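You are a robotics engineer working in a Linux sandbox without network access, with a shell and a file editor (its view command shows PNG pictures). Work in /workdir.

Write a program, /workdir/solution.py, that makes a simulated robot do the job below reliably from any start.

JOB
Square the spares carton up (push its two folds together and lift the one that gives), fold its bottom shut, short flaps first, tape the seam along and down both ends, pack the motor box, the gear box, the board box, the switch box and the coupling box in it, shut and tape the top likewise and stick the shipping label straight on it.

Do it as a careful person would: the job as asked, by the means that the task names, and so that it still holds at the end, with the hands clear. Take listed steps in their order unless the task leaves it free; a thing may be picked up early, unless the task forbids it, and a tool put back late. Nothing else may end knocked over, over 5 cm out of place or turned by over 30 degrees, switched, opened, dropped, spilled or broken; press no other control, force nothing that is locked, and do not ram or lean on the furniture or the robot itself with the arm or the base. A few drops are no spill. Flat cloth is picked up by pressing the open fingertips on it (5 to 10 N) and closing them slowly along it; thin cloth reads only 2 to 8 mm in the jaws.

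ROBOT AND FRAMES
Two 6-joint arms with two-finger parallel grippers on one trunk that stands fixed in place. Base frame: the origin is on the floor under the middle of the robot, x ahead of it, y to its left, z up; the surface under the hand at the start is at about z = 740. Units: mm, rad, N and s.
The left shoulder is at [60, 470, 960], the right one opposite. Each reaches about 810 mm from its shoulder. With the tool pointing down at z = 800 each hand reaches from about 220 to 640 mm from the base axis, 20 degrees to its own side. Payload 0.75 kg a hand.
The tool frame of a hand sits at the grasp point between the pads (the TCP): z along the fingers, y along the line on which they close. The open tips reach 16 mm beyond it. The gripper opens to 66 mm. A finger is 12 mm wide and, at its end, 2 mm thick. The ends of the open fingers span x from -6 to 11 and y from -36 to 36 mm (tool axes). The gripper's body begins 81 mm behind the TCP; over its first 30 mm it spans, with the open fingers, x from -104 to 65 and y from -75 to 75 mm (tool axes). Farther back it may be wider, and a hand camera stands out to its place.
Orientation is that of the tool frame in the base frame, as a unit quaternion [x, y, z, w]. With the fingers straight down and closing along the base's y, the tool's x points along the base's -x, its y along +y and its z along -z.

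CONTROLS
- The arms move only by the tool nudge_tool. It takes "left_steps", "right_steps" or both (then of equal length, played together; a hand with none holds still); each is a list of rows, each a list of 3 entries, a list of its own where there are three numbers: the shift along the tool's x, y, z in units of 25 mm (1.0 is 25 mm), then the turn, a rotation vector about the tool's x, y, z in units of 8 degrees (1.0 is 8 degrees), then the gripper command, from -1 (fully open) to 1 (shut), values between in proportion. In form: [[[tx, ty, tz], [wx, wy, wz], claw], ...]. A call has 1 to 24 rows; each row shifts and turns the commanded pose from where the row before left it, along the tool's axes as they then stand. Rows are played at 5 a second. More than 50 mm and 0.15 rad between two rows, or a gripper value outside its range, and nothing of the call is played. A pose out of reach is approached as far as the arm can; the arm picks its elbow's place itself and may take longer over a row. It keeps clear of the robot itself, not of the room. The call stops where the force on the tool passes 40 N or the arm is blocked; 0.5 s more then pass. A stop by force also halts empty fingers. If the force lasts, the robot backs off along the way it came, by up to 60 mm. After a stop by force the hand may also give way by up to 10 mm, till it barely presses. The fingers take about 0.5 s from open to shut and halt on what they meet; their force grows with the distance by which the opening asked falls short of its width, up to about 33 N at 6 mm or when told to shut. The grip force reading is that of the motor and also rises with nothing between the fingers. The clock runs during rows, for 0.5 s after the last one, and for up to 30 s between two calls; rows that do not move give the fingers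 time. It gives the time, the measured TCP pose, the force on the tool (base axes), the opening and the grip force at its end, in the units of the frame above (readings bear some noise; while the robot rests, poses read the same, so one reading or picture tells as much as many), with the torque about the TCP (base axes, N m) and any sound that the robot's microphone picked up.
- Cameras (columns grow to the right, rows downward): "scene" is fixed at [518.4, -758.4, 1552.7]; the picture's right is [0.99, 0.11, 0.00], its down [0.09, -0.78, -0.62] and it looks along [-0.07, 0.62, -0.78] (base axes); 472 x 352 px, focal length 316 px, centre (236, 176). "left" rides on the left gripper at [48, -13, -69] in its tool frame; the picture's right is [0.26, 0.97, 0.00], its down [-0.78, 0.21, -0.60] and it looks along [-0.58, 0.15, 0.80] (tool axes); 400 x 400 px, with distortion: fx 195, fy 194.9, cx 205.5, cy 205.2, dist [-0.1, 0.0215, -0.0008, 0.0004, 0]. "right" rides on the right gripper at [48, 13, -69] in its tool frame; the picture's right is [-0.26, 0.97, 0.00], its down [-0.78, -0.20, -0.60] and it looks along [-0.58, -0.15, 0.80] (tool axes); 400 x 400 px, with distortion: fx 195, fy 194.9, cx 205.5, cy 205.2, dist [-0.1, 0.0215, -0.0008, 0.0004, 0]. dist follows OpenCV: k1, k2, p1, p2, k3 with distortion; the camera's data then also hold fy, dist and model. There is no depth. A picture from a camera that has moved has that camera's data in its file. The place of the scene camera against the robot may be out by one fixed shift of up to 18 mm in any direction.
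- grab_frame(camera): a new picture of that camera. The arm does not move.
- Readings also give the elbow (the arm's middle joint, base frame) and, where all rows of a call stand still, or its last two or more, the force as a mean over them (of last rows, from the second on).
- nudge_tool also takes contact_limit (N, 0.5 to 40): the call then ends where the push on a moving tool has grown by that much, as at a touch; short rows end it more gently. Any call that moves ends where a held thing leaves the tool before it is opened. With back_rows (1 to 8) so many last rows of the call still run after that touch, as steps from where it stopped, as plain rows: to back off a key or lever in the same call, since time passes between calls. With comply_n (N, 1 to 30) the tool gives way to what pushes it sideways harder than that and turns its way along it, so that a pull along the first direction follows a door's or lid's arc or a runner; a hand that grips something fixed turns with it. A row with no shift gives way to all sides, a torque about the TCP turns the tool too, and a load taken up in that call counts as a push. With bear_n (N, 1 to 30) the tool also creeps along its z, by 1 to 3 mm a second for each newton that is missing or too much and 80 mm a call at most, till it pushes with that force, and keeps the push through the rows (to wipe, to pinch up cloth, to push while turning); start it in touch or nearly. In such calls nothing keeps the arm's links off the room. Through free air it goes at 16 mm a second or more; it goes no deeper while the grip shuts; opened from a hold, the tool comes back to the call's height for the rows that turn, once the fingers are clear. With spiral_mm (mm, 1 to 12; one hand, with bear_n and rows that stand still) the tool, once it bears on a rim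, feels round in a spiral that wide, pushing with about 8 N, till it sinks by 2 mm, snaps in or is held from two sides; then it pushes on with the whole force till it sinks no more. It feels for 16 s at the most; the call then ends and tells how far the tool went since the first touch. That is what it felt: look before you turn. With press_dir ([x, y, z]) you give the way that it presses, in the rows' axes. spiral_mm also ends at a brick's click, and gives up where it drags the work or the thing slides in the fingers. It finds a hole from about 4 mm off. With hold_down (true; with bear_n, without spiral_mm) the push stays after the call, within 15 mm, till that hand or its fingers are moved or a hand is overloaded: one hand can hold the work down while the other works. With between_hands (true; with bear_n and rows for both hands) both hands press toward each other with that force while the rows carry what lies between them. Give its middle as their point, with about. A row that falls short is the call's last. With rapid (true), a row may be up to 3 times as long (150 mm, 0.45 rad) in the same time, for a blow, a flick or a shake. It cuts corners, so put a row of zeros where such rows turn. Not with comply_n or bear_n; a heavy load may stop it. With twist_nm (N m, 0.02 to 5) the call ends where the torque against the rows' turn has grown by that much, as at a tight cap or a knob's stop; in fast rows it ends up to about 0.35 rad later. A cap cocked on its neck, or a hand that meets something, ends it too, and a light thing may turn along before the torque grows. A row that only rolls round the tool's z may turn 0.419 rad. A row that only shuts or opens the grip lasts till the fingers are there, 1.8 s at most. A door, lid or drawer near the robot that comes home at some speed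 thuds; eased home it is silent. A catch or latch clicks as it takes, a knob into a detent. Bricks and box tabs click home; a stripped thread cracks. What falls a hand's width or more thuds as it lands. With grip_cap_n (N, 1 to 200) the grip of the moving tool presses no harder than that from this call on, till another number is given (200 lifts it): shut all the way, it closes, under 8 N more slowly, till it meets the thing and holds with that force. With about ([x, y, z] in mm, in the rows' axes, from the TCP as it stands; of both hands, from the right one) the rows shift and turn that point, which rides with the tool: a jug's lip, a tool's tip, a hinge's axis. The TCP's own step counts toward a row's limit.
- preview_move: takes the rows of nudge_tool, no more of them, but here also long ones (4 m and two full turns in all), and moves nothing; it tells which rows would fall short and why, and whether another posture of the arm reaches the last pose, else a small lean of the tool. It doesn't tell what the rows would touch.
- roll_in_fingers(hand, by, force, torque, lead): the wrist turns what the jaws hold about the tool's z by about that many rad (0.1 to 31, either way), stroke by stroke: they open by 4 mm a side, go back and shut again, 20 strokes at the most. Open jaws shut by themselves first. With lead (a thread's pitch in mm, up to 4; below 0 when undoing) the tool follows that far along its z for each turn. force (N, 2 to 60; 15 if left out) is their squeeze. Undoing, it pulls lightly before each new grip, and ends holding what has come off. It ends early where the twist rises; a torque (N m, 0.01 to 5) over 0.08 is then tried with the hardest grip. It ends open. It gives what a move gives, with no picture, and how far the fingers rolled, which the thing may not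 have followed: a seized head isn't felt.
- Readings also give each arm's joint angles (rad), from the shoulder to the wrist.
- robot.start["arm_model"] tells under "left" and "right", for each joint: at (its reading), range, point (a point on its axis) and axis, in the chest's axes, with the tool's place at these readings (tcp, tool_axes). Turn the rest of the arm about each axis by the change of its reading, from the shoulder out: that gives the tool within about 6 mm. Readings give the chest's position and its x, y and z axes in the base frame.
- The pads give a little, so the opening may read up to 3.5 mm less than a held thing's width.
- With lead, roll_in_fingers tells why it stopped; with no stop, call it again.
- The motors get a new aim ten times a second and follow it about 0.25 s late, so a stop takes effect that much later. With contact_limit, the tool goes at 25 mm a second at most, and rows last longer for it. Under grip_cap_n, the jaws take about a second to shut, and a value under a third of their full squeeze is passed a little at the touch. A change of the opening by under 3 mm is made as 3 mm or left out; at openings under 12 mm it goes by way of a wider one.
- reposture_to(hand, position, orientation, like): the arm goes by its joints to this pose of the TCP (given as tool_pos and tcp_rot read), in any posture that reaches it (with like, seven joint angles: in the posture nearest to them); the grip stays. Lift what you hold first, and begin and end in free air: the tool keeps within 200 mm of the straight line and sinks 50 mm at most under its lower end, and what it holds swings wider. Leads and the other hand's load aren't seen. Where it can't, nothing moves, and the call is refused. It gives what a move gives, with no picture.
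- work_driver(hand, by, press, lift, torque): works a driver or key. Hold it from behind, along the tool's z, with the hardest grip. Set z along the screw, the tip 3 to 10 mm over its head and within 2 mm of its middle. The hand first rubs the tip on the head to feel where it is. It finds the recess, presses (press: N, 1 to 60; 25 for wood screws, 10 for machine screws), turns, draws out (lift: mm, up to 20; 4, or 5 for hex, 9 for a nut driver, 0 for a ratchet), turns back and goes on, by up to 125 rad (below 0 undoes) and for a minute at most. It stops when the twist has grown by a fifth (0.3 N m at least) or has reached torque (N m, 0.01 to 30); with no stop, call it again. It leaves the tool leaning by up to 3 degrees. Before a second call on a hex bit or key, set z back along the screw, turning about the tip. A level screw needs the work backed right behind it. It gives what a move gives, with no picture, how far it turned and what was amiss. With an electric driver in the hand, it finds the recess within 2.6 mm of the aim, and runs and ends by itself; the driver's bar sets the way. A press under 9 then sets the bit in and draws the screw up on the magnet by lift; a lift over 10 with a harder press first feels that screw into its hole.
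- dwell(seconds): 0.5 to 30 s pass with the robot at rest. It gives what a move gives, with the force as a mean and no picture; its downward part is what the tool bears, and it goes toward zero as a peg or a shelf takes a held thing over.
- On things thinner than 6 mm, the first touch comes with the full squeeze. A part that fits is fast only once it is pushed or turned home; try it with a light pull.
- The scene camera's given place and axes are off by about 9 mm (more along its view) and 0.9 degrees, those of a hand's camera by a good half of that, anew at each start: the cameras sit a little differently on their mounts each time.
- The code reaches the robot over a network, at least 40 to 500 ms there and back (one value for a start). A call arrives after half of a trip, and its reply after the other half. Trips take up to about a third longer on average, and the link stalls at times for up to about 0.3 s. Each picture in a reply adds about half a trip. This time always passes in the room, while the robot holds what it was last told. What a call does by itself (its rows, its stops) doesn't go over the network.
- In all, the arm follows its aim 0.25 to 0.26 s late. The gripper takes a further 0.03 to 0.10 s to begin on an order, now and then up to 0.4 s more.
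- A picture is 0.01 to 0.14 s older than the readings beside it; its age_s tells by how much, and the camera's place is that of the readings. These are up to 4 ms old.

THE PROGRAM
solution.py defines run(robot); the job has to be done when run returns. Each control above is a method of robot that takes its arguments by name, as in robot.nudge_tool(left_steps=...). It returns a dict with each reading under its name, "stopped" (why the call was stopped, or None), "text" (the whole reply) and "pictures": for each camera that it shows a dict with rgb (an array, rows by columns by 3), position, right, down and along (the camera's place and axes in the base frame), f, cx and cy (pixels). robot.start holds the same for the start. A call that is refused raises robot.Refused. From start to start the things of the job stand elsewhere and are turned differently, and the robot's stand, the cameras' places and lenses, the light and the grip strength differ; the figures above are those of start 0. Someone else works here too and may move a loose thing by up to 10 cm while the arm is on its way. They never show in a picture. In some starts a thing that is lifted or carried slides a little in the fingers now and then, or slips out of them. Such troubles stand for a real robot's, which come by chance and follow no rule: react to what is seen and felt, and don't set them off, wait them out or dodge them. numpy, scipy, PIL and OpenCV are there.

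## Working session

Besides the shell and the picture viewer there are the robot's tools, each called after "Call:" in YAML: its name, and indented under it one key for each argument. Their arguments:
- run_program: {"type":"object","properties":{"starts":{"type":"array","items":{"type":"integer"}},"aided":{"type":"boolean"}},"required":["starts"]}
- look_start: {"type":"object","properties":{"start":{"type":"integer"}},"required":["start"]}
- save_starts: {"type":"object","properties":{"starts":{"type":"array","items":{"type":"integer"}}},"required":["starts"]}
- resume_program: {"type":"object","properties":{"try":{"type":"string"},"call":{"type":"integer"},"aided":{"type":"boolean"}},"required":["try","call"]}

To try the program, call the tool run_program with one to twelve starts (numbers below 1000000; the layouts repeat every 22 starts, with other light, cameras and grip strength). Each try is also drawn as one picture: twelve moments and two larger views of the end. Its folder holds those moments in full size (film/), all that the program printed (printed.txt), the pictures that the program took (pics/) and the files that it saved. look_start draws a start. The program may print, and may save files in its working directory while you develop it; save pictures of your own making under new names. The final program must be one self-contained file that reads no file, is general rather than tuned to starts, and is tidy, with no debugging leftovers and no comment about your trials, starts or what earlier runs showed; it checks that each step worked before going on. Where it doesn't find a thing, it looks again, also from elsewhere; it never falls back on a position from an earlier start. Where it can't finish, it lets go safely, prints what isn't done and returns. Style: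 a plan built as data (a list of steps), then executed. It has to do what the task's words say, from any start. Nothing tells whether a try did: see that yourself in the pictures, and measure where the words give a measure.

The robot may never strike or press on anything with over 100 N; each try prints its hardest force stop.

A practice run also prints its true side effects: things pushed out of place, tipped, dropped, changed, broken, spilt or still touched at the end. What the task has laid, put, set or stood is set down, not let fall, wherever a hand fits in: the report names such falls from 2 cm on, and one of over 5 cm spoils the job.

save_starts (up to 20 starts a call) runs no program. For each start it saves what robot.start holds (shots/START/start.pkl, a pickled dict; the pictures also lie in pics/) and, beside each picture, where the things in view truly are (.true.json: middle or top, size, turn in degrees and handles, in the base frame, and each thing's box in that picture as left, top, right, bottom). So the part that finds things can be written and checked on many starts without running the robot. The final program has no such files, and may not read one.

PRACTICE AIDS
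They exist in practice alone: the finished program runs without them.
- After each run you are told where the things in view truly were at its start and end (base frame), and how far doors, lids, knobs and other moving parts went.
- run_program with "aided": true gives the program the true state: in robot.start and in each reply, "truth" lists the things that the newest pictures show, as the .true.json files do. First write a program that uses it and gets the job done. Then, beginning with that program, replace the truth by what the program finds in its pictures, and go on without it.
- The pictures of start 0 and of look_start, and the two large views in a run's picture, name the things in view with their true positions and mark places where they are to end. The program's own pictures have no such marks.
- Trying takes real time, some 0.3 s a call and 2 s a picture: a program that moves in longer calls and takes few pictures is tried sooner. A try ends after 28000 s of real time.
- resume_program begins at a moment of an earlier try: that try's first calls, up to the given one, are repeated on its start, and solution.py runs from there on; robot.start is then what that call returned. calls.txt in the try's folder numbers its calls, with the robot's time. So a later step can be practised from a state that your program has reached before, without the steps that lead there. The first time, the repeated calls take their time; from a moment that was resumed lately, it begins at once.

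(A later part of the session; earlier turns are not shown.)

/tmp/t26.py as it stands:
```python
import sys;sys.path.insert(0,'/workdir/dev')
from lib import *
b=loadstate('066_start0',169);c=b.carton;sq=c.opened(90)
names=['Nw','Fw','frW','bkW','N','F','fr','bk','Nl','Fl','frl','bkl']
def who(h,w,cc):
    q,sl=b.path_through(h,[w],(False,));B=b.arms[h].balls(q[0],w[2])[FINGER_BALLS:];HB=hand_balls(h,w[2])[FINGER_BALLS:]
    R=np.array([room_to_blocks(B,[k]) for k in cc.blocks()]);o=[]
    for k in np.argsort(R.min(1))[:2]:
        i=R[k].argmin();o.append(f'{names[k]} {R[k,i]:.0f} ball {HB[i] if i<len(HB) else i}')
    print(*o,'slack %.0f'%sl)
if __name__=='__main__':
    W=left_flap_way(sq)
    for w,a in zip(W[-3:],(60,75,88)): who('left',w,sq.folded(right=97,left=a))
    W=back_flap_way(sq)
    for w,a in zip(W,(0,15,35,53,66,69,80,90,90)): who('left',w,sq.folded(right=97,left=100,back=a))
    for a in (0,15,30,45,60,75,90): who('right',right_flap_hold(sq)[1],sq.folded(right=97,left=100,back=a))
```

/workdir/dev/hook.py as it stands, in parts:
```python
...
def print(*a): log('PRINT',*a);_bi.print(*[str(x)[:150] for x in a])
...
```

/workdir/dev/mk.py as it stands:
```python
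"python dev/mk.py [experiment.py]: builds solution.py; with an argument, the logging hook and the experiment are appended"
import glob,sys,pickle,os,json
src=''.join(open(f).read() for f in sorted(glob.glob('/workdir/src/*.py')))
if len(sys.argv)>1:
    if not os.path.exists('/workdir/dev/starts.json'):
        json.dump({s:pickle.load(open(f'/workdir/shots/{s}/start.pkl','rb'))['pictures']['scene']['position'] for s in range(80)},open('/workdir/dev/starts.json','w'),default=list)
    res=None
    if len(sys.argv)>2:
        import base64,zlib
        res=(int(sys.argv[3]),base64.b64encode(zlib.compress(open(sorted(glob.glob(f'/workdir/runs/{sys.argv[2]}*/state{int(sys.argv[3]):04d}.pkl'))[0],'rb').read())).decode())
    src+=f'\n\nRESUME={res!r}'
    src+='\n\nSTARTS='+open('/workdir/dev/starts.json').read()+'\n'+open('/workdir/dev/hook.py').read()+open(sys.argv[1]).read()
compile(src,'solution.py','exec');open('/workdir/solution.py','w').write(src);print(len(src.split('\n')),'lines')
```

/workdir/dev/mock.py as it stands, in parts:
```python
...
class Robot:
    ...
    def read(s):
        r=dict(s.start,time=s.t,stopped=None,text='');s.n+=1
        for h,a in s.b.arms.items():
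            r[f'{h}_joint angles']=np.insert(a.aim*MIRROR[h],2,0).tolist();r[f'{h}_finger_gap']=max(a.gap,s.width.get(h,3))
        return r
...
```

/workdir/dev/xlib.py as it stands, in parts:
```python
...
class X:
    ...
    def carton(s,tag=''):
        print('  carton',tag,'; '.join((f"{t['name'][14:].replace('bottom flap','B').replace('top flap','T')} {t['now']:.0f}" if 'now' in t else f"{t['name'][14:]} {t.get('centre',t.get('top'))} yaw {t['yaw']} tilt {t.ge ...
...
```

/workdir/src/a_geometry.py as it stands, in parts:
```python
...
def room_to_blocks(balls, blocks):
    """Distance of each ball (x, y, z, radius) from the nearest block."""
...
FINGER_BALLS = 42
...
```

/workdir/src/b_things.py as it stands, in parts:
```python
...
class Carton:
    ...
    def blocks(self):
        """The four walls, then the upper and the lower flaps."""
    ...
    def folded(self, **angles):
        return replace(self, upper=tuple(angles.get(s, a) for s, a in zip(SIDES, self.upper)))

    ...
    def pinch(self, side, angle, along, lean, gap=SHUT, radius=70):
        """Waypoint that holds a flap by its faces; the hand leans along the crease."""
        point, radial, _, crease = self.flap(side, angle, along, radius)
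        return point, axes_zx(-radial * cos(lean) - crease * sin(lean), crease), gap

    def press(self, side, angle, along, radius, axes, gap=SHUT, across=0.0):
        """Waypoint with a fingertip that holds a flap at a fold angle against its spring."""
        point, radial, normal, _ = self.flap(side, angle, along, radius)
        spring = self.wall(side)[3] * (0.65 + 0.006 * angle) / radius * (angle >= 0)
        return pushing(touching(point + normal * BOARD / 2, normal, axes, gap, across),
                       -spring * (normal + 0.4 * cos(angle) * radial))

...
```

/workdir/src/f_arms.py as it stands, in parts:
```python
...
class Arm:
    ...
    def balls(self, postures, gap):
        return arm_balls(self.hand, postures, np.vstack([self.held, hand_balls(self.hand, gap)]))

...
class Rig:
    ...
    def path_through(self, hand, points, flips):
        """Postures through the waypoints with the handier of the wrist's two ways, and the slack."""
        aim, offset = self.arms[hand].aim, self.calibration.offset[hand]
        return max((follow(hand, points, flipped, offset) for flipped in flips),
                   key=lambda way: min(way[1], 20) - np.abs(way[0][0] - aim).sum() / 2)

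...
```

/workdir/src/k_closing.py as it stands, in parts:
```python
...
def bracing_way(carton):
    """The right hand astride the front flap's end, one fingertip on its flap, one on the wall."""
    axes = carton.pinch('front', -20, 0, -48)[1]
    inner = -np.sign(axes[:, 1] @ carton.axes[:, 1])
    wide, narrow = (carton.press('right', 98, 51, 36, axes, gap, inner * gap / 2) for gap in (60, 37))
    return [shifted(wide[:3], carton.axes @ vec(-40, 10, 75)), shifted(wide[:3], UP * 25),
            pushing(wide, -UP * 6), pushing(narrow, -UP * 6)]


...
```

```bash
cd /workdir && cat src/f_arms.py src/g_bench.py
```

```text
# ------------------------------------------------------------------ motion

ROWS, ROW_SHIFT, ROW_TURN = 24, 49.5, 0.149
STIFFNESS = vec(76, 160, 220, 45, 42, 12)
GRAVITY = vec(0, 0, -9.81)
STRAIGHT_WRIST = 0.25
TRAVEL_ROOM = 22.0
TABLE_TOP = block(vec(700, -200, TABLE - 50), np.eye(3), (1000, 2200, 100))
NOTHING = np.zeros((0, 4))


def joint_path(hand, route):
    """Postures along a route of postures, at most one row apart."""
    path = [route[0]]
    for a, b in zip(route, route[1:]):
        position, axes = forward(hand, np.linspace(a, b, 13))
        shift = np.linalg.norm(np.diff(position, axis=0), axis=1).max()
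        twist = np.linalg.norm(np.diff(axes, axis=0), axis=(1, 2)).max() / np.sqrt(2)
        count = int(np.ceil(max(12 * shift / 46, 12 * twist / 0.14, np.abs(b - a).max() / 0.2)))
        path += list(np.linspace(a, b, count + 1)[1:])


class Arm:
    """One arm's aim, what it holds, and the commands that get it there despite sag and friction."""

    def __init__(self, hand, aim):
        self.hand, self.aim, self.gap = hand, aim, OPEN
        self.sense, self.bias = np.zeros(6), np.zeros(6)
        self.command, self.command_known = forward(hand, aim), False
        self.force = np.zeros(3)
        self.hold(NOTHING)

    def hold(self, balls, mass=0.0, middle=np.zeros(3), contact=vec(0, 0, TIP)):
        """Say what the hand holds, and with which point it pushes; all in the tool frame."""
        self.held, self.mass, self.middle, self.contact = balls, mass, middle, contact

    @property
    def pose(self):
        return forward(self.hand, self.aim)

    @property
    def waypoint(self):
        return self.pose + (self.gap, self.force)

    @property
    def flipped(self):
        return self.aim[4] < 0

    def balls(self, postures, gap):
        return arm_balls(self.hand, postures, np.vstack([self.held, hand_balls(self.hand, gap)]))

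    def order(self, q, offset):
        """Take q as the aim; gives the joint angles to command for it."""
        self.sense = np.clip(self.sense + (q - self.aim) / 0.004, -1, 1)
        self.aim = q
        position, axes, elbow, wrist, _ = links(self.hand, q)
        own = joint_torques(self.hand, q, [
            (0.3 * SHOULDER[self.hand] + 0.7 * elbow, 0.8 * GRAVITY, 2),
            ((elbow + wrist) / 2, 0.75 * GRAVITY, 3), (wrist + axes[:, 2] * 75, 0.85 * GRAVITY, 6)])
        load = joint_torques(self.hand, q, [(position + axes @ self.middle, self.mass * GRAVITY, 6),
                                            (position + axes @ self.contact, -self.force, 6)])
        sag = own * vec(0, 0.0028, 0.0027, 0.017, 0.004, 0) + load / STIFFNESS
        friction = vec(0.0047, 0.0032 + 0.0012 * abs(own[1]), 0.008, 0.002, 0.0016, 0.005)
        command = q - offset - sag - self.bias + friction * self.sense
        command[2] = max(command[2], CRANK + 0.2)
        return command

    def row(self, q, gap, force, offset):
        """The row of nudge_tool that leads toward a posture, an opening and a push."""
        self.force = force
        shift, axes = compose(invert(self.command), forward(self.hand, self.order(q, offset)))
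        shift, twist = (np.round(step * limit / max(limit, norm(step)), 6)
                        for step, limit in ((shift, ROW_SHIFT), (spin_of(axes), ROW_TURN)))
        self.command, self.gap = compose(self.command, (shift, spin(twist))), gap
        return [(shift / 25).tolist(), (twist / np.radians(8)).tolist(), float(1 - 2 * gap / OPEN)]


class Rig:
    """The robot in true coordinates.

    A waypoint is (position, axes, opening of the fingers), and may have a force to push with.
    """

    def __init__(self, robot):
        self.robot, self.reading = robot, robot.start
        self.calibration = Calibration(robot.start)
        self.arms = {hand: Arm(hand, joints(robot.start, hand)) for hand in HANDS}
        self.things = {'table': [TABLE_TOP], 'platform': [PLATFORM]}
        self.random = np.random.default_rng(1)

    def posture(self, hand):
        return joints(self.reading, hand) + self.calibration.offset[hand]

    def pose(self, hand):
        return forward(hand, self.posture(hand))

    def gap(self, hand):
        return self.reading[f'{hand}_finger_gap']

    def lag(self, hand):
        """How far the tool is from where it should be."""
        return self.pose(hand)[0] - self.arms[hand].pose[0]

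    def look(self, camera, shrink=1):
        self.reading = {**self.reading, **self.robot.grab_frame(camera=camera)}
        view = self.calibration.place(View(self.reading, camera, shrink))
        for hand, arm in self.arms.items():
            view.hide_balls(arm.balls(self.posture(hand), SHUT)[:len(arm.held)], 8)
        return view

    def call(self, control, hands, **arguments):
        """Use a control that moves; after a stop, the arms carry on from where they are."""
        try:
            self.reading = getattr(self.robot, control)(**arguments)
            trouble = self.reading['stopped']
            if not trouble and 'out of reach' in self.reading['text']:
                trouble = 'a pose was out of reach'
        except self.robot.Refused as refusal:
            trouble = f'refused: {refusal}'
        if trouble:
            for hand in hands:
                arm = self.arms[hand]
                arm.aim, arm.force = self.posture(hand), np.zeros(3)
                arm.sense, arm.bias = np.zeros(6), np.zeros(6)
                arm.command, arm.command_known = forward(hand, joints(self.reading, hand)), False
            raise (Slipped if 'left the tool' in trouble else Failed)(trouble)

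    def play(self, stages, **options):
        """Run each hand through its list of (posture, opening, force), one row for each."""
        for first in range(0, min(map(len, stages.values())), ROWS):
            rows = {f'{hand}_steps': [self.arms[hand].row(*state, self.calibration.offset[hand])
                                      for state in stage[first:first + ROWS]]
                    for hand, stage in stages.items()}
            self.call('nudge_tool', stages, **rows, **options)

    def reposture(self, hand, q):
        arm = self.arms[hand]
        command = arm.order(q, self.calibration.offset[hand])
        arm.command, arm.command_known = forward(hand, command), True
        self.call('reposture_to', [hand], hand=hand, position=arm.command[0].tolist(),
                  orientation=Rotation.from_matrix(arm.command[1]).as_quat().tolist(),
                  like=np.insert(command * MIRROR[hand], 2, 0).tolist())

    def together(self, paths, stride=36.0, swing=0.12, **options):
        """Straight moves through each hand's waypoints, at most stride mm and swing rad a row."""
        paths = {hand: [self.arms[hand].waypoint] + list(points) for hand, points in paths.items()}
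        counts = np.max([[max(step_count(a, b, stride, swing),
                              int(2.4 * norm(force_of(b) - force_of(a)) / stride))
                          for a, b in zip(points, points[1:])] for points in paths.values()], axis=0)
        stages = {hand: [] for hand in paths}
        for hand, points in paths.items():
            flipped = self.arms[hand].flipped
            if follow(hand, points, flipped, self.calibration.offset[hand])[1] < -6:
                raise Failed(f'the {hand} arm cannot follow its way')
            for a, b, count in zip(points, points[1:], counts):
                gaps = np.linspace(a[2] if min(a[2], b[2]) >= 12 else b[2], b[2], count + 1)
                forces = np.linspace(force_of(a), force_of(b), count + 1)
                postures = [inverse(hand, pose, flipped)[0] for pose in blend(a, b, count)]
                stages[hand] += zip(postures, gaps[1:], forces[1:])
        self.play(stages, **options)

    def move(self, hand, points, stride=36.0, swing=0.12, **options):
        self.together({hand: points}, stride, swing, **options)

    def slide(self, hand, point, direction, stride):
        """Slide on a face to a waypoint, pushing along a direction as its friction asks."""
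        for _ in range(6):
            self.move(hand, [point], stride)
            behind = -self.lag(hand) @ direction
            if abs(behind) < 6:
                return
            point = pushing(point, point[3] + direction * np.clip(behind / 5, -3, 3))
        raise Failed(f'the {hand} hand is held back')

    def shift(self, hand, shift, stride=36.0):
        self.move(hand, [shifted(self.arms[hand].waypoint[:3], shift)], stride)

    def grip(self, hand, gap, **options):
        arm = self.arms[hand]
        self.play({hand: [(arm.aim, gap, arm.force)] * 2}, **options)

    def settle(self, hand):
        """In free air, take out what is left of the arm's error."""
        arm = self.arms[hand]
        aim, arm.aim = arm.aim, self.posture(hand)
        arm.bias = arm.bias + arm.aim - aim
        self.play({hand: [(aim, arm.gap, arm.force)] * 2})

    def room(self, hand, postures, gap, touched=(), without=()):
        """The arm's clearance in each posture; fingers and load may be touching some things."""
        arm, other = self.arms[hand], self.arms[OTHER[hand]]
        balls = arm.balls(postures, gap)
        room = np.full(balls.shape[:-1], 200.0)
        if 'arm' not in without:
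            room = room_to_balls(balls, other.balls(other.aim, other.gap))
        tool = np.s_[..., :-len(FOREARM_BALLS) - len(UPPER_ARM_BALLS)]
        room[tool] = np.minimum(room, room_to_balls(balls, np.array([[*SHOULDER[hand], 110]])))[tool]
        for first, names in ((0, set(self.things) - set(touched)),
                             (len(arm.held) + FINGER_BALLS, set(self.things) & set(touched))):
            blocks = [part for name in names - set(without) for part in self.things[name]]
            if blocks:
                room[..., first:] = np.minimum(room[..., first:],
                                               room_to_blocks(balls[..., first:, :], blocks))
        return room.min(-1)

    def path_through(self, hand, points, flips):
        """Postures through the waypoints with the handier of the wrist's two ways, and the slack."""
        aim, offset = self.arms[hand].aim, self.calibration.offset[hand]
        return max((follow(hand, points, flipped, offset) for flipped in flips),
                   key=lambda way: min(way[1], 20) - np.abs(way[0][0] - aim).sum() / 2)

    def ease(self, hand, points, touched=(), without=('arm',), flips=(False, True)):
        """The margin, in mm, by which an arm can follow waypoints clear of everything."""
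        path, slack = self.path_through(hand, points, flips)
        if slack < 0:
            return slack
        gap = max(point[2] for point in points)
        return min(slack, self.room(hand, path, gap, touched, without).min())

    def route(self, hand, goal, gap):
        """Postures of a free way: the straight one, ever higher ones, then ones that swerve."""
        ends = np.array([self.arms[hand].aim, goal])
        room_at_ends = self.room(hand, ends, gap)
        lift, inset = vec(0, -1, 0, 0, 0, 0), vec(1, 1, 3, 1, 1, 1) / 10
        lifts = sorted(itertools.product((0, 0.12, 0.25, 0.45), repeat=2), key=sum)
        least, best_vias, best_path = np.inf, None, None
        for attempt in range(400):
            if attempt < len(lifts):
                vias = np.linspace(*(ends + np.outer(lifts[attempt], lift)), 3)
            else:
                swerve = self.random.normal(size=(3, 6)) * vec(3, 2, 3, 5, 4, 5) * [[1], [3], [1]]
                vias = np.clip(best_vias + swerve * self.random.uniform(0.05, 0.5) / 10,
                               LOWEST + inset, HIGHEST - inset)
            path = joint_path(hand, [ends[0], *vias, goal])
            away = np.abs(path[:, None] - ends).max(2)
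            need = np.minimum(TRAVEL_ROOM, (room_at_ends - 2 + 40 * away).min(1))
            lack = (need - self.room(hand, path, gap)).max() + 100 * (path < LOWEST).any()
            if lack <= 0:
                return path
            if lack + len(path) / 10 < least:
                least, best_vias, best_path = lack + len(path) / 10, vias, path
        if least - len(best_path) / 10 > TRAVEL_ROOM / 2:
            raise Failed(f'no free way for the {hand} arm')
        return best_path

    def travel(self, hand, goal, gap):
        """Go to a posture by a free way; rows cannot straighten the wrist, so repostures do that."""
        arm = self.arms[hand]
        path, stage = self.route(hand, goal, gap), []
        arm.bias, arm.force = np.zeros(6), np.zeros(3)
        if not arm.command_known:
            self.reposture(hand, arm.aim)
        bent = np.abs(path[:, 4]) > STRAIGHT_WRIST
        bent[[0, -1]] = True
        for i in np.flatnonzero(bent)[1:]:
            if bent[i - 1] and path[i - 1, 4] * path[i, 4] > 0:
                stage.append((path[i], gap, arm.force))
            else:
                self.play({hand: stage})
                self.reposture(hand, path[i])
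                stage = []
        self.play({hand: stage + [(goal, gap, arm.force)]})

    def enter(self, hand, points, flips=(False, True)):
        """Go to the first of the waypoints, in a posture from which the others can be followed."""
        path, slack = self.path_through(hand, points, flips)
        if slack < -5:
            raise Failed(f'out of the {hand} arm\'s reach')
        self.travel(hand, path[0], points[0][2])


# --------------------------------------------------------------- the bench

UNSEEN = [block(vec(600, -200, TABLE + 40), np.eye(3), (800, 2200, 80)),
          block(vec(880, -400, TABLE + 140), np.eye(3), (400, 900, 280))]


def looking(hand, eye, target, roll=0.0):
    """Waypoint with the hand's camera at eye and the target seen clear of the fingers."""
    axes = axes_zx(target - eye, SHOULDER[hand] - eye - UP * 300) @ turn(2, roll)
    axes = axes @ turn(1, 0.44) @ turn(0, -CAMERA[hand][1] / 83)
    return eye - axes @ CAMERA[hand], axes, OPEN


def shade(balls, eye, points):
    """The share of the points that the balls hide from an eye."""
    rays, offsets = points - eye, balls[:, :3] - eye
    along = offsets @ (rays / np.linalg.norm(rays, axis=1, keepdims=True)).T
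    return ((offsets ** 2).sum(1)[:, None] - along ** 2 < (balls[:, 3:] + 12) ** 2).any(0).mean()


def nearer_hand(point):
    return min(HANDS, key=lambda hand: norm(point[:2] - SHOULDER[hand][:2]))


class Bench(Rig):
    """The robot together with what it has seen of the things on the table."""

    def __init__(self, robot):
        super().__init__(robot)
        self.things['unseen'] = UNSEEN
        self.carton = self.gun = self.gun_home = self.label = self.site = None
        self.depth = self.clear = None
        self.packed = []

    def put_carton(self, carton):
        self.carton, self.things['carton'] = carton, list(carton.blocks())

    def put_gun(self, place):
        self.gun, self.things['gun'] = place, gun_blocks(gun_lying(*place))

    def put_label(self, place):
        self.label, self.things['feeder'] = place, [feeder_block(*place), label_block(*place)]

    def loose(self, without=()):
        """The blocks of what stands on the table."""
        return [part for name, blocks in self.things.items() for part in blocks
                if name not in ('table', 'platform', 'unseen', *without)]

    def rest(self, hand):
        """Move an arm aside, to where it hides little of the carton from the scene camera."""
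        arm, side = self.arms[hand], np.sign(SHOULDER[hand][1])
        points = (corners(self.things['carton']).reshape(-1, 3) if self.carton
                  else np.insert(GRID[30:90:10, 120:240:10].reshape(-1, 2), 2, TABLE, axis=1))
        postures = [vec(side * waist, -0.45, 1.9, 0, 1.2, 0) for waist in (-0.1, 0.25, 0.6, 0.95)]
        eye = self.calibration.scene[0]
        goal = min(postures, key=lambda q: shade(arm.balls(q, OPEN), eye, points) + side * q[0] / 30)
        if np.abs(goal - arm.aim).max() > 0.15:
            self.travel(hand, goal, OPEN)

    def make_way(self, hand, points):
        """Send the other arm aside if it is near where this one is to go."""
        path = self.path_through(hand, points, (False, True))[0]
        if self.room(hand, path, OPEN, without=self.things).min() < 70:
            self.rest(OTHER[hand])

    def peek(self, target, height=300.0, hand=None, toward=None):
        """A hand camera's view of a point from above."""
        hand = hand or nearer_hand(target)
        toward = unit((SHOULDER[hand] - target) * (1, 1, 0)) if toward is None else toward
        for back, higher in itertools.product(range(80, 600, 60), (0, 60)):
            point = looking(hand, target + UP * (height + higher) + toward * back, target)
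            if self.ease(hand, [point], flips=(False,)) > 15:
                self.make_way(hand, [point])
                self.enter(hand, [point], (False,))
                return self.look(hand)
        raise Failed('no place to look from')

    def sight_of(self, view, name, colour):
        """The evidence for a thing in a view, with all other known things hidden."""
        others = self.loose([name] + self.packed)
        if others:
            view.hide_pieces(list(corners(others)), 2)
        return Sight.of(view, colour)

    def see_carton(self, make, guess, spread, free_hands=HANDS):
        """Find the carton as make(values); where the view is poor, look again and from elsewhere."""
        guess, spread = vec(*guess), vec(*spread)
        centre, views = make(guess).centre, []
        for attempt in range(3):
            if attempt == 1:
                for hand in free_hands:
                    self.rest(hand)
                views = [self.look(hand, 2) for hand in HANDS if hand not in free_hands
                         and not len(self.arms[hand].held)
                         and norm(self.pose(hand)[0] - centre) < 330]
            if attempt == 2:
                views += [self.peek(centre, 260, hand) for hand in free_hands[-1:]]
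            sights = [self.sight_of(view, 'carton', 'brown')
                      for view in views + [self.look('scene')]]
            wider = spread * np.where(np.arange(len(spread)) < 3, 1 + attempt, 1)
            match = locate(lambda v: corners(make(v).blocks()), guess, wider, sights)
            doubt = np.diag(np.linalg.inv(match.information + np.diag(wider ** -2))) ** 0.5
            last_word = attempt >= 1 + bool(free_hands)
            if match.good(0.7 - 0.05 * attempt, 45) and doubt[:3].max() < 1.2 + 3 * last_word:
                self.put_carton(make(match.values))
                return match.values
        raise Failed('the carton does not show where or as it should be')

    def see_box(self, name, views, reach):
        """Look for a box in the views, within reach of where it was; True if it is found."""
        allowed = (self.depth > 0) & ~cells_near(self.loose([name]), 3)
        if self.gun is not None:
            allowed &= ~cells_near(gun_blocks(gun_lying(*self.gun)), 30)
        if name in self.things:
            allowed &= cells_near(self.things[name], reach)
        found = find_box(name, views, allowed, any_way_up=reach > 200)
        if found is not None:
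            self.things[name] = [found]
        return found is not None
```

```bash
cd /workdir && cat src/a_geometry.py | sed -n 1,301p; cat src/z_plan.py src/y_site.py src/l_taping.py src/m_flip.py
```

```text
"""Erect, tape, pack, close and label the spares carton with two arms.

Lengths are in mm. Joint angles are in rad, all other angles in degrees.
A pose is (position, axes), with the frame's axes as the columns of a matrix.
"""
import copy
import itertools
from dataclasses import dataclass, replace

import cv2
import numpy as np
from scipy.ndimage import map_coordinates, uniform_filter1d
from scipy.optimize import least_squares
from scipy.spatial.transform import Rotation

HANDS = ('left', 'right')
OTHER = {'left': 'right', 'right': 'left'}
TABLE = 740.0
UP = np.array([0.0, 0.0, 1.0])
SIGNS = np.array(list(itertools.product((-1.0, 1.0), repeat=3)))
LATTICE = np.array(list(itertools.product((-1.0, 0.0, 1.0), repeat=3)))


class Failed(Exception):
    """A step did not have the result it should have."""


class Slipped(Failed):
    """A held thing has left the fingers."""


# ---------------------------------------------------------------- geometry

def vec(*values):
    return np.array(values, float)


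def norm(v):
    return float(np.linalg.norm(v))


def unit(v):
    return np.asarray(v, float) / norm(v)


def cross(a, b):
    return vec(a[1] * b[2] - a[2] * b[1], a[2] * b[0] - a[0] * b[2], a[0] * b[1] - a[1] * b[0])


def sin(degrees):
    return np.sin(np.radians(degrees))


def cos(degrees):
    return np.cos(np.radians(degrees))


def heading(yaw, dip=0.0):
    """Unit vector along the compass angle yaw, pointing down by dip."""
    return vec(cos(yaw) * cos(dip), sin(yaw) * cos(dip), -sin(dip))


def bearing(v):
    return float(np.degrees(np.arctan2(v[1], v[0])))


def ramp(value, zero, one):
    return np.clip((value - zero) / (one - zero), 0, 1)


def turn(axis, rad):
    """Rotation about coordinate axis 0, 1 or 2; rad may be an array."""
    i, j = (axis + 1) % 3, (axis + 2) % 3
    m = np.zeros(np.shape(rad) + (3, 3))
    m[..., axis, axis] = 1
    m[..., i, i] = m[..., j, j] = np.cos(rad)
    m[..., j, i] = np.sin(rad)
    m[..., i, j] = -m[..., j, i]
    return m


def yawed(yaw):
    return turn(2, np.radians(yaw))


def spin(rotation_vector):
    return cv2.Rodrigues(np.array(rotation_vector, float))[0]


def spin_of(axes):
    return Rotation.from_matrix(axes).as_rotvec()


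def axes_zx(z, x):
    z = unit(z)
    x = unit(x - z * (x @ z))
    return np.column_stack([x, cross(z, x), z])


def axes_zy(z, y):
    z = unit(z)
    y = unit(y - z * (y @ z))
    return np.column_stack([cross(y, z), y, z])


def compose(a, b):
    return a[0] + a[1] @ b[0], a[1] @ b[1]


def invert(a):
    return -a[1].T @ a[0], a[1].T


def shifted(pose, shift):
    return (pose[0] + shift,) + tuple(pose[1:])


def between(a, b, stride, swing):
    """Poses from a (left out) to b, at most stride mm and swing rad apart."""
    return blend(a, b, step_count(a, b, stride, swing))


def step_count(a, b, stride, swing):
    need = max(norm(b[0] - a[0]) / stride, norm(spin_of(a[1].T @ b[1])) / swing)
    return max(1, int(np.ceil(need - 1e-6)))


def blend(a, b, count):
    twist = spin_of(a[1].T @ b[1])
    return [(a[0] + (b[0] - a[0]) * t, a[1] @ spin(twist * t))
            for t in np.arange(1, count + 1) / count]


def block(centre, axes, size):
    """A cuboid as four rows: its centre and its three half edges."""
    return np.vstack([centre, (axes * np.asarray(size, float) / 2).T])


def corners(blocks):
    blocks = np.asarray(blocks)
    return blocks[..., :1, :] + SIGNS @ blocks[..., 1:, :]


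def room_to_blocks(balls, blocks):
    """Distance of each ball (x, y, z, radius) from the nearest block."""
    blocks = np.asarray(blocks)
    half = np.linalg.norm(blocks[:, 1:], axis=2)
    edges = blocks[:, 1:] / half[..., None]
    along = (balls[..., :3] @ edges.reshape(-1, 3).T).reshape(balls.shape[:-1] + half.shape)
    out = np.abs(along - np.einsum('nij,nj->ni', edges, blocks[:, 0])) - half
    distance = np.linalg.norm(np.maximum(out, 0), axis=-1) + np.minimum(out.max(-1), 0)
    return distance.min(-1) - balls[..., 3]


def room_between(blocks, others):
    """Distance between two sets of blocks, going by points spread over them."""
    def spread(parts):
        points = np.asarray(parts)[:, :1] + LATTICE @ np.asarray(parts)[:, 1:]
        return np.insert(points.reshape(-1, 3), 3, 0, axis=1)
    return min(room_to_blocks(spread(blocks), others).min(),
               room_to_blocks(spread(others), blocks).min())


def room_to_balls(balls, others):
    """Distance of each ball from the nearest of the other balls."""
    a, b = balls[..., :3], others[:, :3]
    square = (a * a).sum(-1)[..., None] + (b * b).sum(-1) - 2 * a @ b.T
    return (np.sqrt(np.maximum(square, 0)) - others[:, 3]).min(-1) - balls[..., 3]


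# -------------------------------------------------------------- kinematics

SHOULDER = {'left': vec(60, 470, 960), 'right': vec(60, -470, 960)}
MIRROR = {'left': vec(-1, 1, 1, -1, 1, -1), 'right': np.ones(6)}
CAMERA = {'left': vec(48, -13, -69), 'right': vec(48, 13, -69)}
UPPER_ARM, FOREARM, HAND_LENGTH, CRANK = 305.9, 300.0, 199.7, 0.1974
REACH = 600.0
LOWEST = vec(-3.054, -1.815, 0.035, -3.054, -1.833, -3.054)
HIGHEST = vec(3.054, 1.222, 3.107, 3.054, 2.199, 3.054)
TOOL_IN_WRIST = np.array([[0, 0, 1.0], [0, 1, 0], [-1, 0, 0]])
OPEN, SHUT = 66.0, 0.0
TIP = 16.0
FINGER_SHAPE = vec(-1.6, 8.3, 0, 2, -24.8, 21.4, 6.4, 29.4)
PLATFORM = block(vec(-120, 0, 783), np.eye(3), (600, 1400, 100))


def joints(reading, hand):
    angles = reading[f'{hand}_joint angles']
    return vec(*angles[:2], *angles[3:]) * MIRROR[hand]


def links(hand, q):
    """Tool position and axes, elbow, wrist and joint axes; q may be a stack of postures."""
    q = np.asarray(q, float)
    waist = turn(2, q[..., 0])
    elbow = SHOULDER[hand] + (waist @ turn(1, q[..., 1] + CRANK))[..., 2] * UPPER_ARM
    forearm = waist @ turn(1, q[..., 1] + q[..., 2] - np.pi / 2)
    wrist = elbow + forearm[..., 0] * FOREARM
    rolled = forearm @ turn(0, q[..., 3])
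    axes = rolled @ turn(1, q[..., 4]) @ turn(0, q[..., 5]) @ TOOL_IN_WRIST
    hinges = (waist[..., 2], waist[..., 1], waist[..., 1], forearm[..., 0], rolled[..., 1],
              axes[..., 2])
    return wrist + axes[..., 2] * HAND_LENGTH, axes, elbow, wrist, hinges


def forward(hand, q):
    return links(hand, q)[:2]


def inverse(hand, pose, flipped):
    """Joint angles for a tool pose, and how far the wrist is from the shoulder."""
    wrist = pose[0] - pose[1][:, 2] * HAND_LENGTH - SHOULDER[hand]
    span = norm(wrist)
    length = np.clip(span, 20, UPPER_ARM + FOREARM - 1e-6)
    slope = np.arctan2(np.hypot(wrist[0], wrist[1]), wrist[2])
    inner = np.arccos((UPPER_ARM ** 2 + length ** 2 - FOREARM ** 2) / (2 * UPPER_ARM * length))
    outer = np.arccos((FOREARM ** 2 + length ** 2 - UPPER_ARM ** 2) / (2 * FOREARM * length))
    waist, shoulder = np.arctan2(wrist[1], wrist[0]), slope - inner - CRANK
    elbow = slope + outer - shoulder
    rest = (turn(2, waist) @ turn(1, shoulder + elbow - np.pi / 2)).T @ pose[1] @ TOOL_IN_WRIST.T
    side = -1 if flipped else 1
    bend = side * np.arccos(np.clip(rest[0, 0], -1, 1))
    roll = np.arctan2(side * rest[1, 0], -side * rest[2, 0])
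    twist = np.arctan2(side * rest[0, 1], side * rest[0, 2])
    return vec(waist, shoulder, elbow, roll, bend, twist), span


def follow(hand, poses, flipped, offset):
    """Postures along straight moves through the poses, and about how many mm they have to spare."""
    fine = [poses[0]] + [p for a, b in zip(poses, poses[1:]) for p in between(a, b, 30, 0.15)]
    path, spans = zip(*(inverse(hand, pose, flipped) for pose in fine))
    path = np.array(path)
    jump = np.abs(np.diff(path, axis=0)).max(initial=0)
    read = path - offset
    spare = min((read - LOWEST).min() - 0.03, (HIGHEST - read).min() - 0.03,
                np.abs(read[:, 4]).min() - 0.12, 0.8 - jump)
    return path, min(spare * 200, REACH - max(spans))


def joint_torques(hand, q, forces):
    """Joint torques (N m) of forces given as (point, force, number of joints that bear it)."""
    _, _, elbow, wrist, hinges = links(hand, q)
    pivots = [SHOULDER[hand]] * 2 + [elbow] + [wrist] * 3
    torque = np.zeros(6)
    for point, force, count in forces:
        for j in range(count):
            torque[j] += cross(point - pivots[j], force) @ hinges[j] / 1000
    return torque


def hand_balls(hand, gap):
    """The gripper as balls in its tool frame; the first FINGER_BALLS are the fingers."""
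    balls = []
    for z, side in itertools.product((13, 4, -6, -18, -32, -46, -62), (-1, 1)):
        share = min(1, (TIP - z) / 64)
        radius = 1 + 10 * share
        spread = (6 + 22 * share if z > -55 else 19) - radius
        balls += [(x + 1, side * (gap / 2 + 6 * share + radius), z, radius + 1)
                  for x in (-spread, 0, spread)]
    balls += [(x, y, -91, 15) for x in (-7, 7) for y in np.linspace(-63, 63, 7)]
    balls += [(-8, 0, -122, 28), (-8, 0, -150, 28), (0, 0, -180, 26), (0, 0, -200, 28),
              (-45, 0, -115, 20), (-62, 0, -110, 21), (-82, 0, -107, 27),
              (30, CAMERA[hand][1], -84, 9), (49, CAMERA[hand][1], -75, 14)]
    return np.array(balls, float)


FINGER_BALLS = 42
FOREARM_BALLS = np.array([(0.12, 36), (0.25, 38), (0.38, 30), (0.5, 26), (0.62, 26), (0.75, 30),
                          (0.88, 36), (1, 40)])
UPPER_ARM_BALLS = np.array([(0.15, 36), (0.3, 36), (0.45, 36), (0.6, 36), (0.75, 36), (0.9, 40)])


def arm_balls(hand, q, on_tool):
    """The whole arm as balls in the base frame, beginning with the balls on_tool."""
    position, axes, elbow, wrist, _ = (np.asarray(part) for part in links(hand, q))
    centres = [position[..., None, :] + on_tool[:, :3] @ np.swapaxes(axes, -1, -2)]
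    for start, end, balls in ((wrist, elbow, FOREARM_BALLS),
                              (elbow, SHOULDER[hand], UPPER_ARM_BALLS)):
        centres.append(start[..., None, :] + balls[:, :1] * (end - start)[..., None, :])
    centres = np.concatenate(centres, axis=-2)
    radii = np.concatenate([on_tool[:, 3], FOREARM_BALLS[:, 1], UPPER_ARM_BALLS[:, 1]])
    radii = np.broadcast_to(radii[:, None], centres.shape[:-1] + (1,))
    return np.concatenate([centres, radii], axis=-1)


def touching(point, normal, axes, gap, across=0.0):
    """Waypoint that sets the fingers' end (across: along the jaws' line) on a face."""
    corner = np.interp(axes[:, 0] @ normal, (-0.2, 0.2), FINGER_SHAPE[1::-1])
    return point - axes @ vec(corner, across, TIP), axes, gap


def pushing(waypoint, force):
    return tuple(waypoint[:3]) + (force,)


def force_of(waypoint):
    return waypoint[3] if len(waypoint) > 3 else np.zeros(3)


def drawn_back(waypoint, distance, gap):
    return waypoint[0] - waypoint[1][:, 2] * distance, waypoint[1], gap


# ---------------------------------------------------------------- the plan

def back_off(bench):
    """Let go of everything and take both hands out of the way."""
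    for hand, arm in bench.arms.items():
        try:
            if len(arm.held) and bench.gap(hand) > 5:
                continue
            arm.hold(NOTHING)
            if bench.room(hand, arm.aim, OPEN) < 25:
                here = bench.pose(hand)
                bench.move(hand, [drawn_back(here, 0, max(arm.gap, 30))] * 2
                           + [shifted(drawn_back(here, 70, max(arm.gap, 30)), UP * 30)], 15)
            bench.rest(hand)
        except Failed as trouble:
            print(f'the {hand} hand could not back off: {trouble}')


@dataclass
class Step:
    purpose: str
    action: callable
    arguments: tuple = ()
    tries: int = 3


PLAN = [
    Step('calibrate the arms and cameras', calibrate),
    Step('find the things on the table', survey),
    *[Step('clear the boxes off the work place', park_box)] * len(BOXES),
    Step('choose a site for the carton', choose_site, tries=1),
    Step('square the carton and stand it up', erect_carton),
    *[Step('fold the bottom shut', fold, tries=1)
      for fold in (fold_right_flap, fold_left_flap, fold_back_flap, fold_front_flap)],
]


def perform(bench, step):
    for _ in range(step.tries):
        try:
            step.action(bench, *step.arguments)
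            return True
        except Failed as trouble:
            print(f'trouble in "{step.purpose}": {trouble}')
            back_off(bench)
    return False


def run(robot):
    bench = Bench(robot)
    for index, step in enumerate(PLAN):
        if not perform(bench, step):
            print('not done:', '; '.join(dict.fromkeys(left.purpose for left in PLAN[index:])))
            return
    print('done')


# ------------------------------------------------ steps: choosing the site

def site_jobs(site):
    """The work at a site, the likeliest to fail first: hand, waypoints, whether with the gun."""
    tube, box = Carton.standing(*site), Carton.standing(*site, shut_below=True)
    for carton in (box, tube):
        yield 'right', gun_way(carton, GUN_CARRIED, FAR_END + SEAM + NEAR_END + CUT), True
        yield 'left', seam_hold(carton) + edge_hold(carton), False
        yield 'left', [back_flap_grip(carton)] + left_flap_way(carton) + back_flap_way(carton), False
        yield 'right', (right_flap_way(carton.opened(54 if carton is tube else 90))
                        + right_stroke_way(carton)), False
        yield 'right', front_flap_way(carton), False


def site_ease(bench, site, floor):
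    """The margin by which the carton can be worked on at a site; floor cuts it short."""
    tube, obstacles = Carton.standing(*site), bench.loose(['carton']) + [PLATFORM]
    ease = min(cell_value(bench.depth, corners(tube.blocks()[:4]).reshape(-1, 3)).min() + 10,
               room_between(tube.blocks(), obstacles) - 15,
               room_between(tube.opened(52).blocks(), obstacles))
    for hand, way, with_gun in site_jobs(site):
        if ease <= floor:
            break
        if with_gun:
            hold_gun(bench.arms[hand], GUN_CARRIED)
        ease = min(ease, bench.ease(hand, way, (), ('arm', 'carton', 'table') + ('gun',) * with_gun))
        bench.arms[hand].hold(NOTHING)
    return ease


def choose_site(bench):
    """Find the place for the standing carton with the most room and reach for all the work."""
    best, site = -150.0, vec(450, -180, 118)
    for scale in np.linspace(1, 0.1, 400):
        other = site + bench.random.normal(size=3) * scale * (40, 40, 10)
        ease = site_ease(bench, other, best)
        if ease > best:
            best, site = ease, other
    if best < -5:
        raise Failed('no room to stand the carton')
    bench.site = site


# ------------------------------------------------------------ steps: taping

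GUN_MASS = 0.5
GUN_GRIP = vec(-48, -17, -3), axes_zy(vec(sin(36), 0, -cos(36)), vec(0, 1, 0))
GUN_CARRIED = vec(-48, -17, -3), axes_zy(vec(sin(40), 0, -cos(40)), vec(0, 1, 0))

# The roller's middle along the seam and above it, the gun's slope, the push along and down.
FAR_END = [(-165, 62, 60, 0, 0), (-160, -43, 66, 0, 0), (-144, -53, 70, 0, 0),
           (-136, -53, 70, 6.5, 0), (-136, -8, 68, 6.5, 0), (-133, 3, 66, 6, 3.5),
           (-126, 10, 63, 4, 6), (-115, 12, 61, 1.5, 7.5), (-50, 12, 58, 1, 7.5)]
SEAM = [(30, 12, 50, 1, 7.5), (100, 12, 42, 1, 7.5), (117, 12, 34, 0, 7.5)]
NEAR_END = [(126, 10, 29, -3, 6), (133, 3, 25, -5.5, 3.5), (136, -8, 24, -6.5, 0),
            (136, -60, 24, -6.5, 0)]
CUT = [(143, -60, 26, 0, 0), (143, 0, 36, 0, 0), (120, 50, 50, 0, 0), (70, 75, 55, 0, 0)]


def gun_way(carton, grip, stations):
    """Waypoints that lead the gun's roller through the stations; grip is the tool on the gun."""
    left, front, _ = carton.axes.T
    way = []
    for along, above, slope, push, down in stations:
        axes = np.column_stack([-left * cos(slope) - UP * sin(slope),
                                UP * cos(slope) - left * sin(slope), front])
        pose = carton.at(along, 0, above) - axes @ ROLLER, axes
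        way.append(compose(pose, grip) + (SHUT, left * push - UP * down))
    return way


def hold_gun(arm, grip):
    origin, axes = invert(grip)
    balls = np.column_stack([origin + GUN_BALLS[:, :3] @ axes.T, GUN_BALLS[:, 3]])
    arm.hold(balls, GUN_MASS, origin + axes @ ROLL, origin + axes @ ROLLER)


def edge_hold(carton):
    """The left hand's waypoints to hold the carton down beside the gun's way."""
    toward = heading(carton.yaw + 150, 32)
    axes = axes_zx(toward, cross(toward, UP))
    point = touching(carton.at(84, -68, 0), UP, axes, SHUT)
    return [shifted(point, UP * 35), pushing(point, -UP * 12)]


# -------------------------------------------- steps: turning the carton over

TURNING_AXIS, TURNING_HEIGHT, SQUEEZE = -78.0, 165.0, 11.0


def turning_ways(carton, site, sense, camera):
    """Each hand's waypoints to squeeze the carton by its short walls and roll it onto the site."""
    start = carton.at(0, 0, TURNING_AXIS)
    end = vec(*site[:2], TABLE - TURNING_AXIS)

    def grips(share, height, clear, force):
        middle = start + (end - start) * share
        middle[2] = middle[2] if height is None else TABLE + height
        left, front, _ = yawed(carton.yaw + (site[2] - carton.yaw) * share).T
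        jaws = spin(left * sense * np.radians(12 + 180 * share)) @ front
        dip = 22 * cos(180 * share)
        axes = axes_zy(-left * cos(dip) - cross(left, jaws) * sin(dip), jaws * camera)
        reach = left * (LENGTH / 2 + BOARD + clear)
        pivot = axes_zy(left * cos(40) - UP * sin(40), front * -1)
        return (pushing(touching(middle + reach, left, axes, 60), -left * force),
                pushing(touching(middle - reach, -left, pivot, SHUT), left * force))

    stages = [grips(0, None, 45, 0), grips(0, None, 4, 0), grips(0, None, 0, SQUEEZE)]
    stages += [grips(share, TURNING_HEIGHT, 0, SQUEEZE) for share in np.linspace(0, 1, 13)]
    stages += [grips(1, None, 0, SQUEEZE), grips(1, None, 4, 0), grips(1, None, 45, 0)]
    return dict(zip(HANDS, map(list, zip(*stages))))
```

```bash
cd /workdir && cat > /tmp/t30.py <<'E'
exec(open('/tmp/t26.py').read().split("if __name__")[0])
def bw(carton,roll,lean,along,radius,g):
    axes = carton.pinch('front', roll, 0, lean)[1]
    inner = -np.sign(axes[:, 1] @ carton.axes[:, 1])
    return carton.press('right', 98, along, radius, axes, g, inner * g / 2)
for roll,lean,along,radius in ((-20,-48,51,36),(-20,-56,51,36),(-20,-60,51,36),(-20,-56,51,30),(-10,-56,51,30),(-20,-62,51,42)):
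  for g in (60,37):
    w=bw(sq,roll,lean,along,radius,g)
    print(roll,lean,along,radius,g,end=' ')
    who('right',w,sq.folded(right=85,left=90))
    q,sl=b.path_through('right',[w],(False,));B=b.arms['right'].balls(q[0],w[2])
    print('   fingers to front flap %.0f wall %.0f Fwall %.0f'%tuple(room_to_blocks(B[:FINGER_BALLS],[sq.blocks()[k]]).min() for k in (6,2,1)),q[0].round(2))
E
python /tmp/t30.py; cat dev/x4.py; cat dev/hook.py
```

```text
-20 -48 51 36 60 fr -2 ball [ 49.  13. -75.  14.] frW 54 ball [ -7.   0. -91.  15.] slack 154
   fingers to front flap 19 wall 17 Fwall 8 [-0.   0.4  1.8  0.9  1.4  0.5]
-20 -48 51 36 37 fr -11 ball [ 49.  13. -75.  14.] frW 54 ball [ -7. -21. -91.  15.] slack 152
   fingers to front flap 5 wall -4 Fwall 8 [0.  0.4 1.8 0.9 1.4 0.5]
-20 -56 51 36 60 fr 5 ball [ 49.  13. -75.  14.] Fw 53 ball [ -7.   0. -91.  15.] slack 129
   fingers to front flap 22 wall 17 Fwall 4 [-0.   0.5  1.7  0.9  1.5  0.5]
-20 -56 51 36 37 fr 2 ball [ 49.  13. -75.  14.] Fw 53 ball [ -7. -21. -91.  15.] slack 128
   fingers to front flap 5 wall -4 Fwall 4 [-0.   0.5  1.7  0.9  1.5  0.5]
-20 -60 51 36 60 fr 10 ball [ 49.  13. -75.  14.] Fw 52 ball [ -7.   0. -91.  15.] slack 117
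   fingers to front flap 24 wall 17 Fwall 2 [-0.   0.5  1.7  0.9  1.6  0.4]
-20 -60 51 36 37 fr 9 ball [ 49.  13. -75.  14.] Fw 52 ball [ -7. -21. -91.  15.] slack 115
   fingers to front flap 5 wall -4 Fwall 2 [-0.   0.5  1.7  0.9  1.6  0.5]
-20 -56 51 30 60 fr 10 ball [ 49.  13. -75.  14.] Fw 58 ball [ -7.   0. -91.  15.] slack 127
   fingers to front flap 23 wall 17 Fwall 3 [-0.   0.5  1.7  0.9  1.5  0.5]
-20 -56 51 30 37 fr 8 ball [ 49.  13. -75.  14.] Fw 58 ball [ -7. -21. -91.  15.] slack 125
   fingers to front flap 5 wall -4 Fwall 3 [-0.   0.5  1.7  0.9  1.5  0.5]
-10 -56 51 30 60 fr 8 ball [ 49.  13. -75.  14.] Fw 61 ball [ -7.   0. -91.  15.] slack 112
   fingers to front flap 23 wall 20 Fwall 3 [-0.   0.5  1.6  0.8  1.6  0.7]
-10 -56 51 30 37 fr 11 ball [ 49.  13. -75.  14.] Fw 61 ball [ -7. -21. -91.  15.] slack 110
   fingers to front flap 1 wall -2 Fwall 3 [-0.   0.5  1.6  0.8  1.6  0.7]
-20 -62 51 42 60 fr 7 ball [ 49.  13. -75.  14.] Fw 46 ball [ -7.   0. -91.  15.] slack 113
   fingers to front flap 23 wall 17 Fwall 2 [-0.   0.5  1.7  1.   1.6  0.4]
-20 -62 51 42 37 fr 6 ball [ 49.  13. -75.  14.] Fw 47 ball [ -7. -21. -91.  15.] slack 112
   fingers to front flap 5 wall -4 Fwall 2 [-0.   0.5  1.7  1.   1.6  0.5]
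SPLIT.update(fold_back_flap=1,fold_front_flap=2)
PLAN[:]=PLAN[-4:]
def back_off(b): pass
# ---- development hook: logs to log.txt
import sys as _sys,pickle as _pickle,traceback as _tb,time as _time,json as _json,builtins as _bi
_LOG=[];_N=[0];_B=[None];SNAP=set();START=-1;_TRUTH={};_RD={};_CMD={'left':[],'right':[]};_MOVES=[]
np.set_printoptions(precision=1,suppress=True,linewidth=200)
def log(*a): _LOG.append(' '.join(str(x) for x in a))
def print(*a): log('PRINT',*a);_bi.print(*[str(x)[:150] for x in a])
def _where():
    f=_sys._getframe(2);out=[]
    while f:
        n=f.f_code.co_name
        if n in('perform','run'): break
        if n not in('call','play','together','move','shift','_call','_look','<listcomp>','_see','inner','_tog'): out.append(f'{n}:{f.f_lineno}')
        f=f.f_back
    return out
def _short(n): return n.replace('spares carton','').replace(' bottom flap','B').replace(' top flap','T').replace(' wall','W').strip()
def _truth(reply,what='spares'):
    T=reply.get('truth') or []
    _TRUTH.update({t['name']:t for t in T});out=[]
    for t in sorted(T,key=lambda t:t['name']):
        if what in t['name'] and 'inside' not in t['name']:
            if 'now' in t:
                if abs(t['now'])>1.5: out.append(f"{_short(t['name'])} {t['now']:.0f}")
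            else: out.append(f"{_short(t['name'])} {[round(c) for c in t.get('centre',t.get('top',[]))]} y{t.get('yaw')} t{t.get('tilt')}")
    return '; '.join(out)
class _Proxy:
    def __init__(s,r): s.r=r;s.start=r.start;s.Refused=r.Refused
    def __getattr__(s,n):
        def inner(**k):
            x=getattr(s.r,n)(**k);_N[0]+=1;s.last=x
            _RD[_N[0]]={**{a:b for a,b in x.items() if a not in('pictures','arm_model')},'pictures':{c:{**p,'rgb':cv2.imencode('.png',p['rgb'])[1]} for c,p in (x.get('pictures') or {}).items()}}
            for l in x['text'].split('\n'):
                if 'heard' in l: log('   >>',l[:150],'t',x['time'])
            return x
        return inner
def _i(v): return '('+','.join(f'{x:.0f}'.replace('-0','0') for x in v)+')'
def _est(s,h):
    a=s.arms[h];p,ax=a.pose;J=np.column_stack([joint_torques(h,a.aim,[(p+ax@a.contact,e,6)]) for e in np.eye(3)]);W=1/vec(.3,.8,1.5,.2,.2,.1)
    return a.force+np.linalg.lstsq(J*W[:,None],STIFFNESS*(a.aim-a.bias-s.posture(h))*W,rcond=None)[0]
_order0=Arm.order
def _order(s,q,o): c=_order0(s,q,o);_CMD[s.hand].append(c.copy());return c
Arm.order=_order
_call0=Rig.call
def _call(s,control,hands,**k):
    w=_where();rec={h:dict(n=_N[0]+1,hand=h,control=control,where=w[:3],cmds=_CMD[h][:],before=joints(s.reading,h),offset=s.calibration.offset[h],**copy.deepcopy({a:b for a,b in s.arms[h].__dict__.items() if a not in('held','hand')})) for h in hands}
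    for h in hands: _CMD[h].clear()
    try: _call0(s,control,hands,**k)
    except Failed as e:
        log(f'#{_N[0]} STOP {w[:3]} {str(e)[:80]}',*[vec(*s.reading[h+'_contact_force']) for h in hands]);raise
    for h in hands: _MOVES.append(dict(rec[h],after=joints(s.reading,h),felt=s.reading[h+'_contact_force']))
    if not w[0].startswith(('travel','reposture')):
        log(f"#{_N[0]} t{s.reading['time']:.0f} {' '.join(w[:2] if w[0][:4] in('grip','sett','pinc') else w[:1])}",*[f"| {h[0]} lag{_i(s.lag(h))} r{np.degrees(norm(spin_of(s.pose(h)[1].T@s.arms[h].pose[1]))):.0f} g{s.gap(h):.1f} F{_i(s.arms[h].force)} est{_i(_est(s,h))} rd{norm(s.reading[h+'_contact_force']):.0f}" for h in hands])
        if any(x.split(':')[0] in SNAP for x in w): snap(s)
Rig.call=_call
SPLIT={};CAM={}
_tog0=Rig.together
def _tog(s,paths,*a,**k):
    n=next((SPLIT[x.split(':')[0]] for x in _where() if x.split(':')[0] in SPLIT),0);L=len(next(iter(paths.values())))
    if not n: return _tog0(s,paths,*a,**k)
    for i in range(0,L,n):
        _tog0(s,{h:list(w)[i:i+n] for h,w in paths.items()},*a,**k);snap(s)
        for h in paths:
            if h in CAM: s.robot.grab_frame(camera=CAM[h])
Rig.together=_tog
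def snap(s,what='spares',camera='scene'):
    x=s.robot.grab_frame(camera=camera);log(f'    snap {_N[0]}:',_truth(x,what))
_look0=Rig.look
def _look(s,camera,*a):
    v=_look0(s,camera,*a);_truth(s.robot.last);return v
Rig.look=_look
_see0=Bench.see_carton
def _see(s,make,guess,spread,*a,**k):
    try: v=_see0(s,make,guess,spread,*a,**k)
    except Failed: log(f'  #{_N[0]} see FAILED guess',vec(*guess),'| truth',_truth(s.robot.last));raise
    c=s.carton;m,o=c.wall('front')[:2];log(f'  #{_N[0]} see',vec(*guess),'->',v,'front',m+o*2,'| truth',_truth(s.robot.last));return v
Bench.see_carton=_see
_perform0=perform
def perform(bench,step):
    _B[0]=bench;t=_time.process_time();log(f"== {step.purpose} {step.arguments} call {_N[0]} t{bench.reading['time']:.0f}")
    ok=_perform0(bench,step);log(f'   cpu {_time.process_time()-t:.0f} site',bench.site)
    mark(bench);return ok
def mark(bench):
    log('MARK',_N[0]);state={k:v for k,v in bench.__dict__.items() if k not in('robot','reading','arms','calibration','carton')}
    state.update(arms={h:a.__dict__ for h,a in bench.arms.items()},calibration=bench.calibration.__dict__,carton=bench.carton and bench.carton.__dict__,truth=dict(_TRUTH))
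    _pickle.dump(state,open(f'state{_N[0]:04d}.pkl','wb'))
_run0=run
def experiment(start): pass
def run(robot):
    global START
    p=vec(*robot.start['pictures']['scene']['position']) if 'scene' in (robot.start.get('pictures') or {}) else vec(0,0,0)
    START=next((int(s) for s,q in STARTS.items() if norm(p-q)<.01),-1);log('START',START);experiment(START)
    try:
        if RESUME:
            import base64,zlib
            _N[0],state=RESUME[0],_pickle.loads(zlib.decompress(base64.b64decode(RESUME[1])));init0=Bench.__init__
            def init(b,r):
                Rig0=Calibration.__init__;Calibration.__init__=lambda *a:None;init0(b,r);Calibration.__init__=Rig0;state.pop('truth',None)
                b.calibration.__dict__.update(state.pop('calibration'))
                for h,a in state.pop('arms').items(): b.arms[h].__dict__.update(a)
                c=state.pop('carton');b.carton=c and Carton(**c);b.__dict__.update(state);log('resumed; lags',[b.lag(h) for h in HANDS])
            Bench.__init__=init
        _run0(_Proxy(robot))
    except Exception: log(_tb.format_exc());_bi.print(_tb.format_exc()[-600:])
    finally:
        open('log.txt','w').write('\n'.join(_LOG)+'\n');_pickle.dump(_RD,open('readings.pkl','wb'));_pickle.dump(_MOVES,open('moves.pkl','wb'))
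```

```bash
cd /workdir && sed -i "s/axes = carton.pinch('front', -20, 0, -48)\[1\]/axes = carton.pinch('front', -20, 0, -57)[1]/; s/carton.press('right', 98, 51, 36, axes/carton.press('right', 98, 51, 32, axes/" src/k_closing.py && python dev/mk.py dev/x4.py 066_start0 169
```

```text
2297 lines
```

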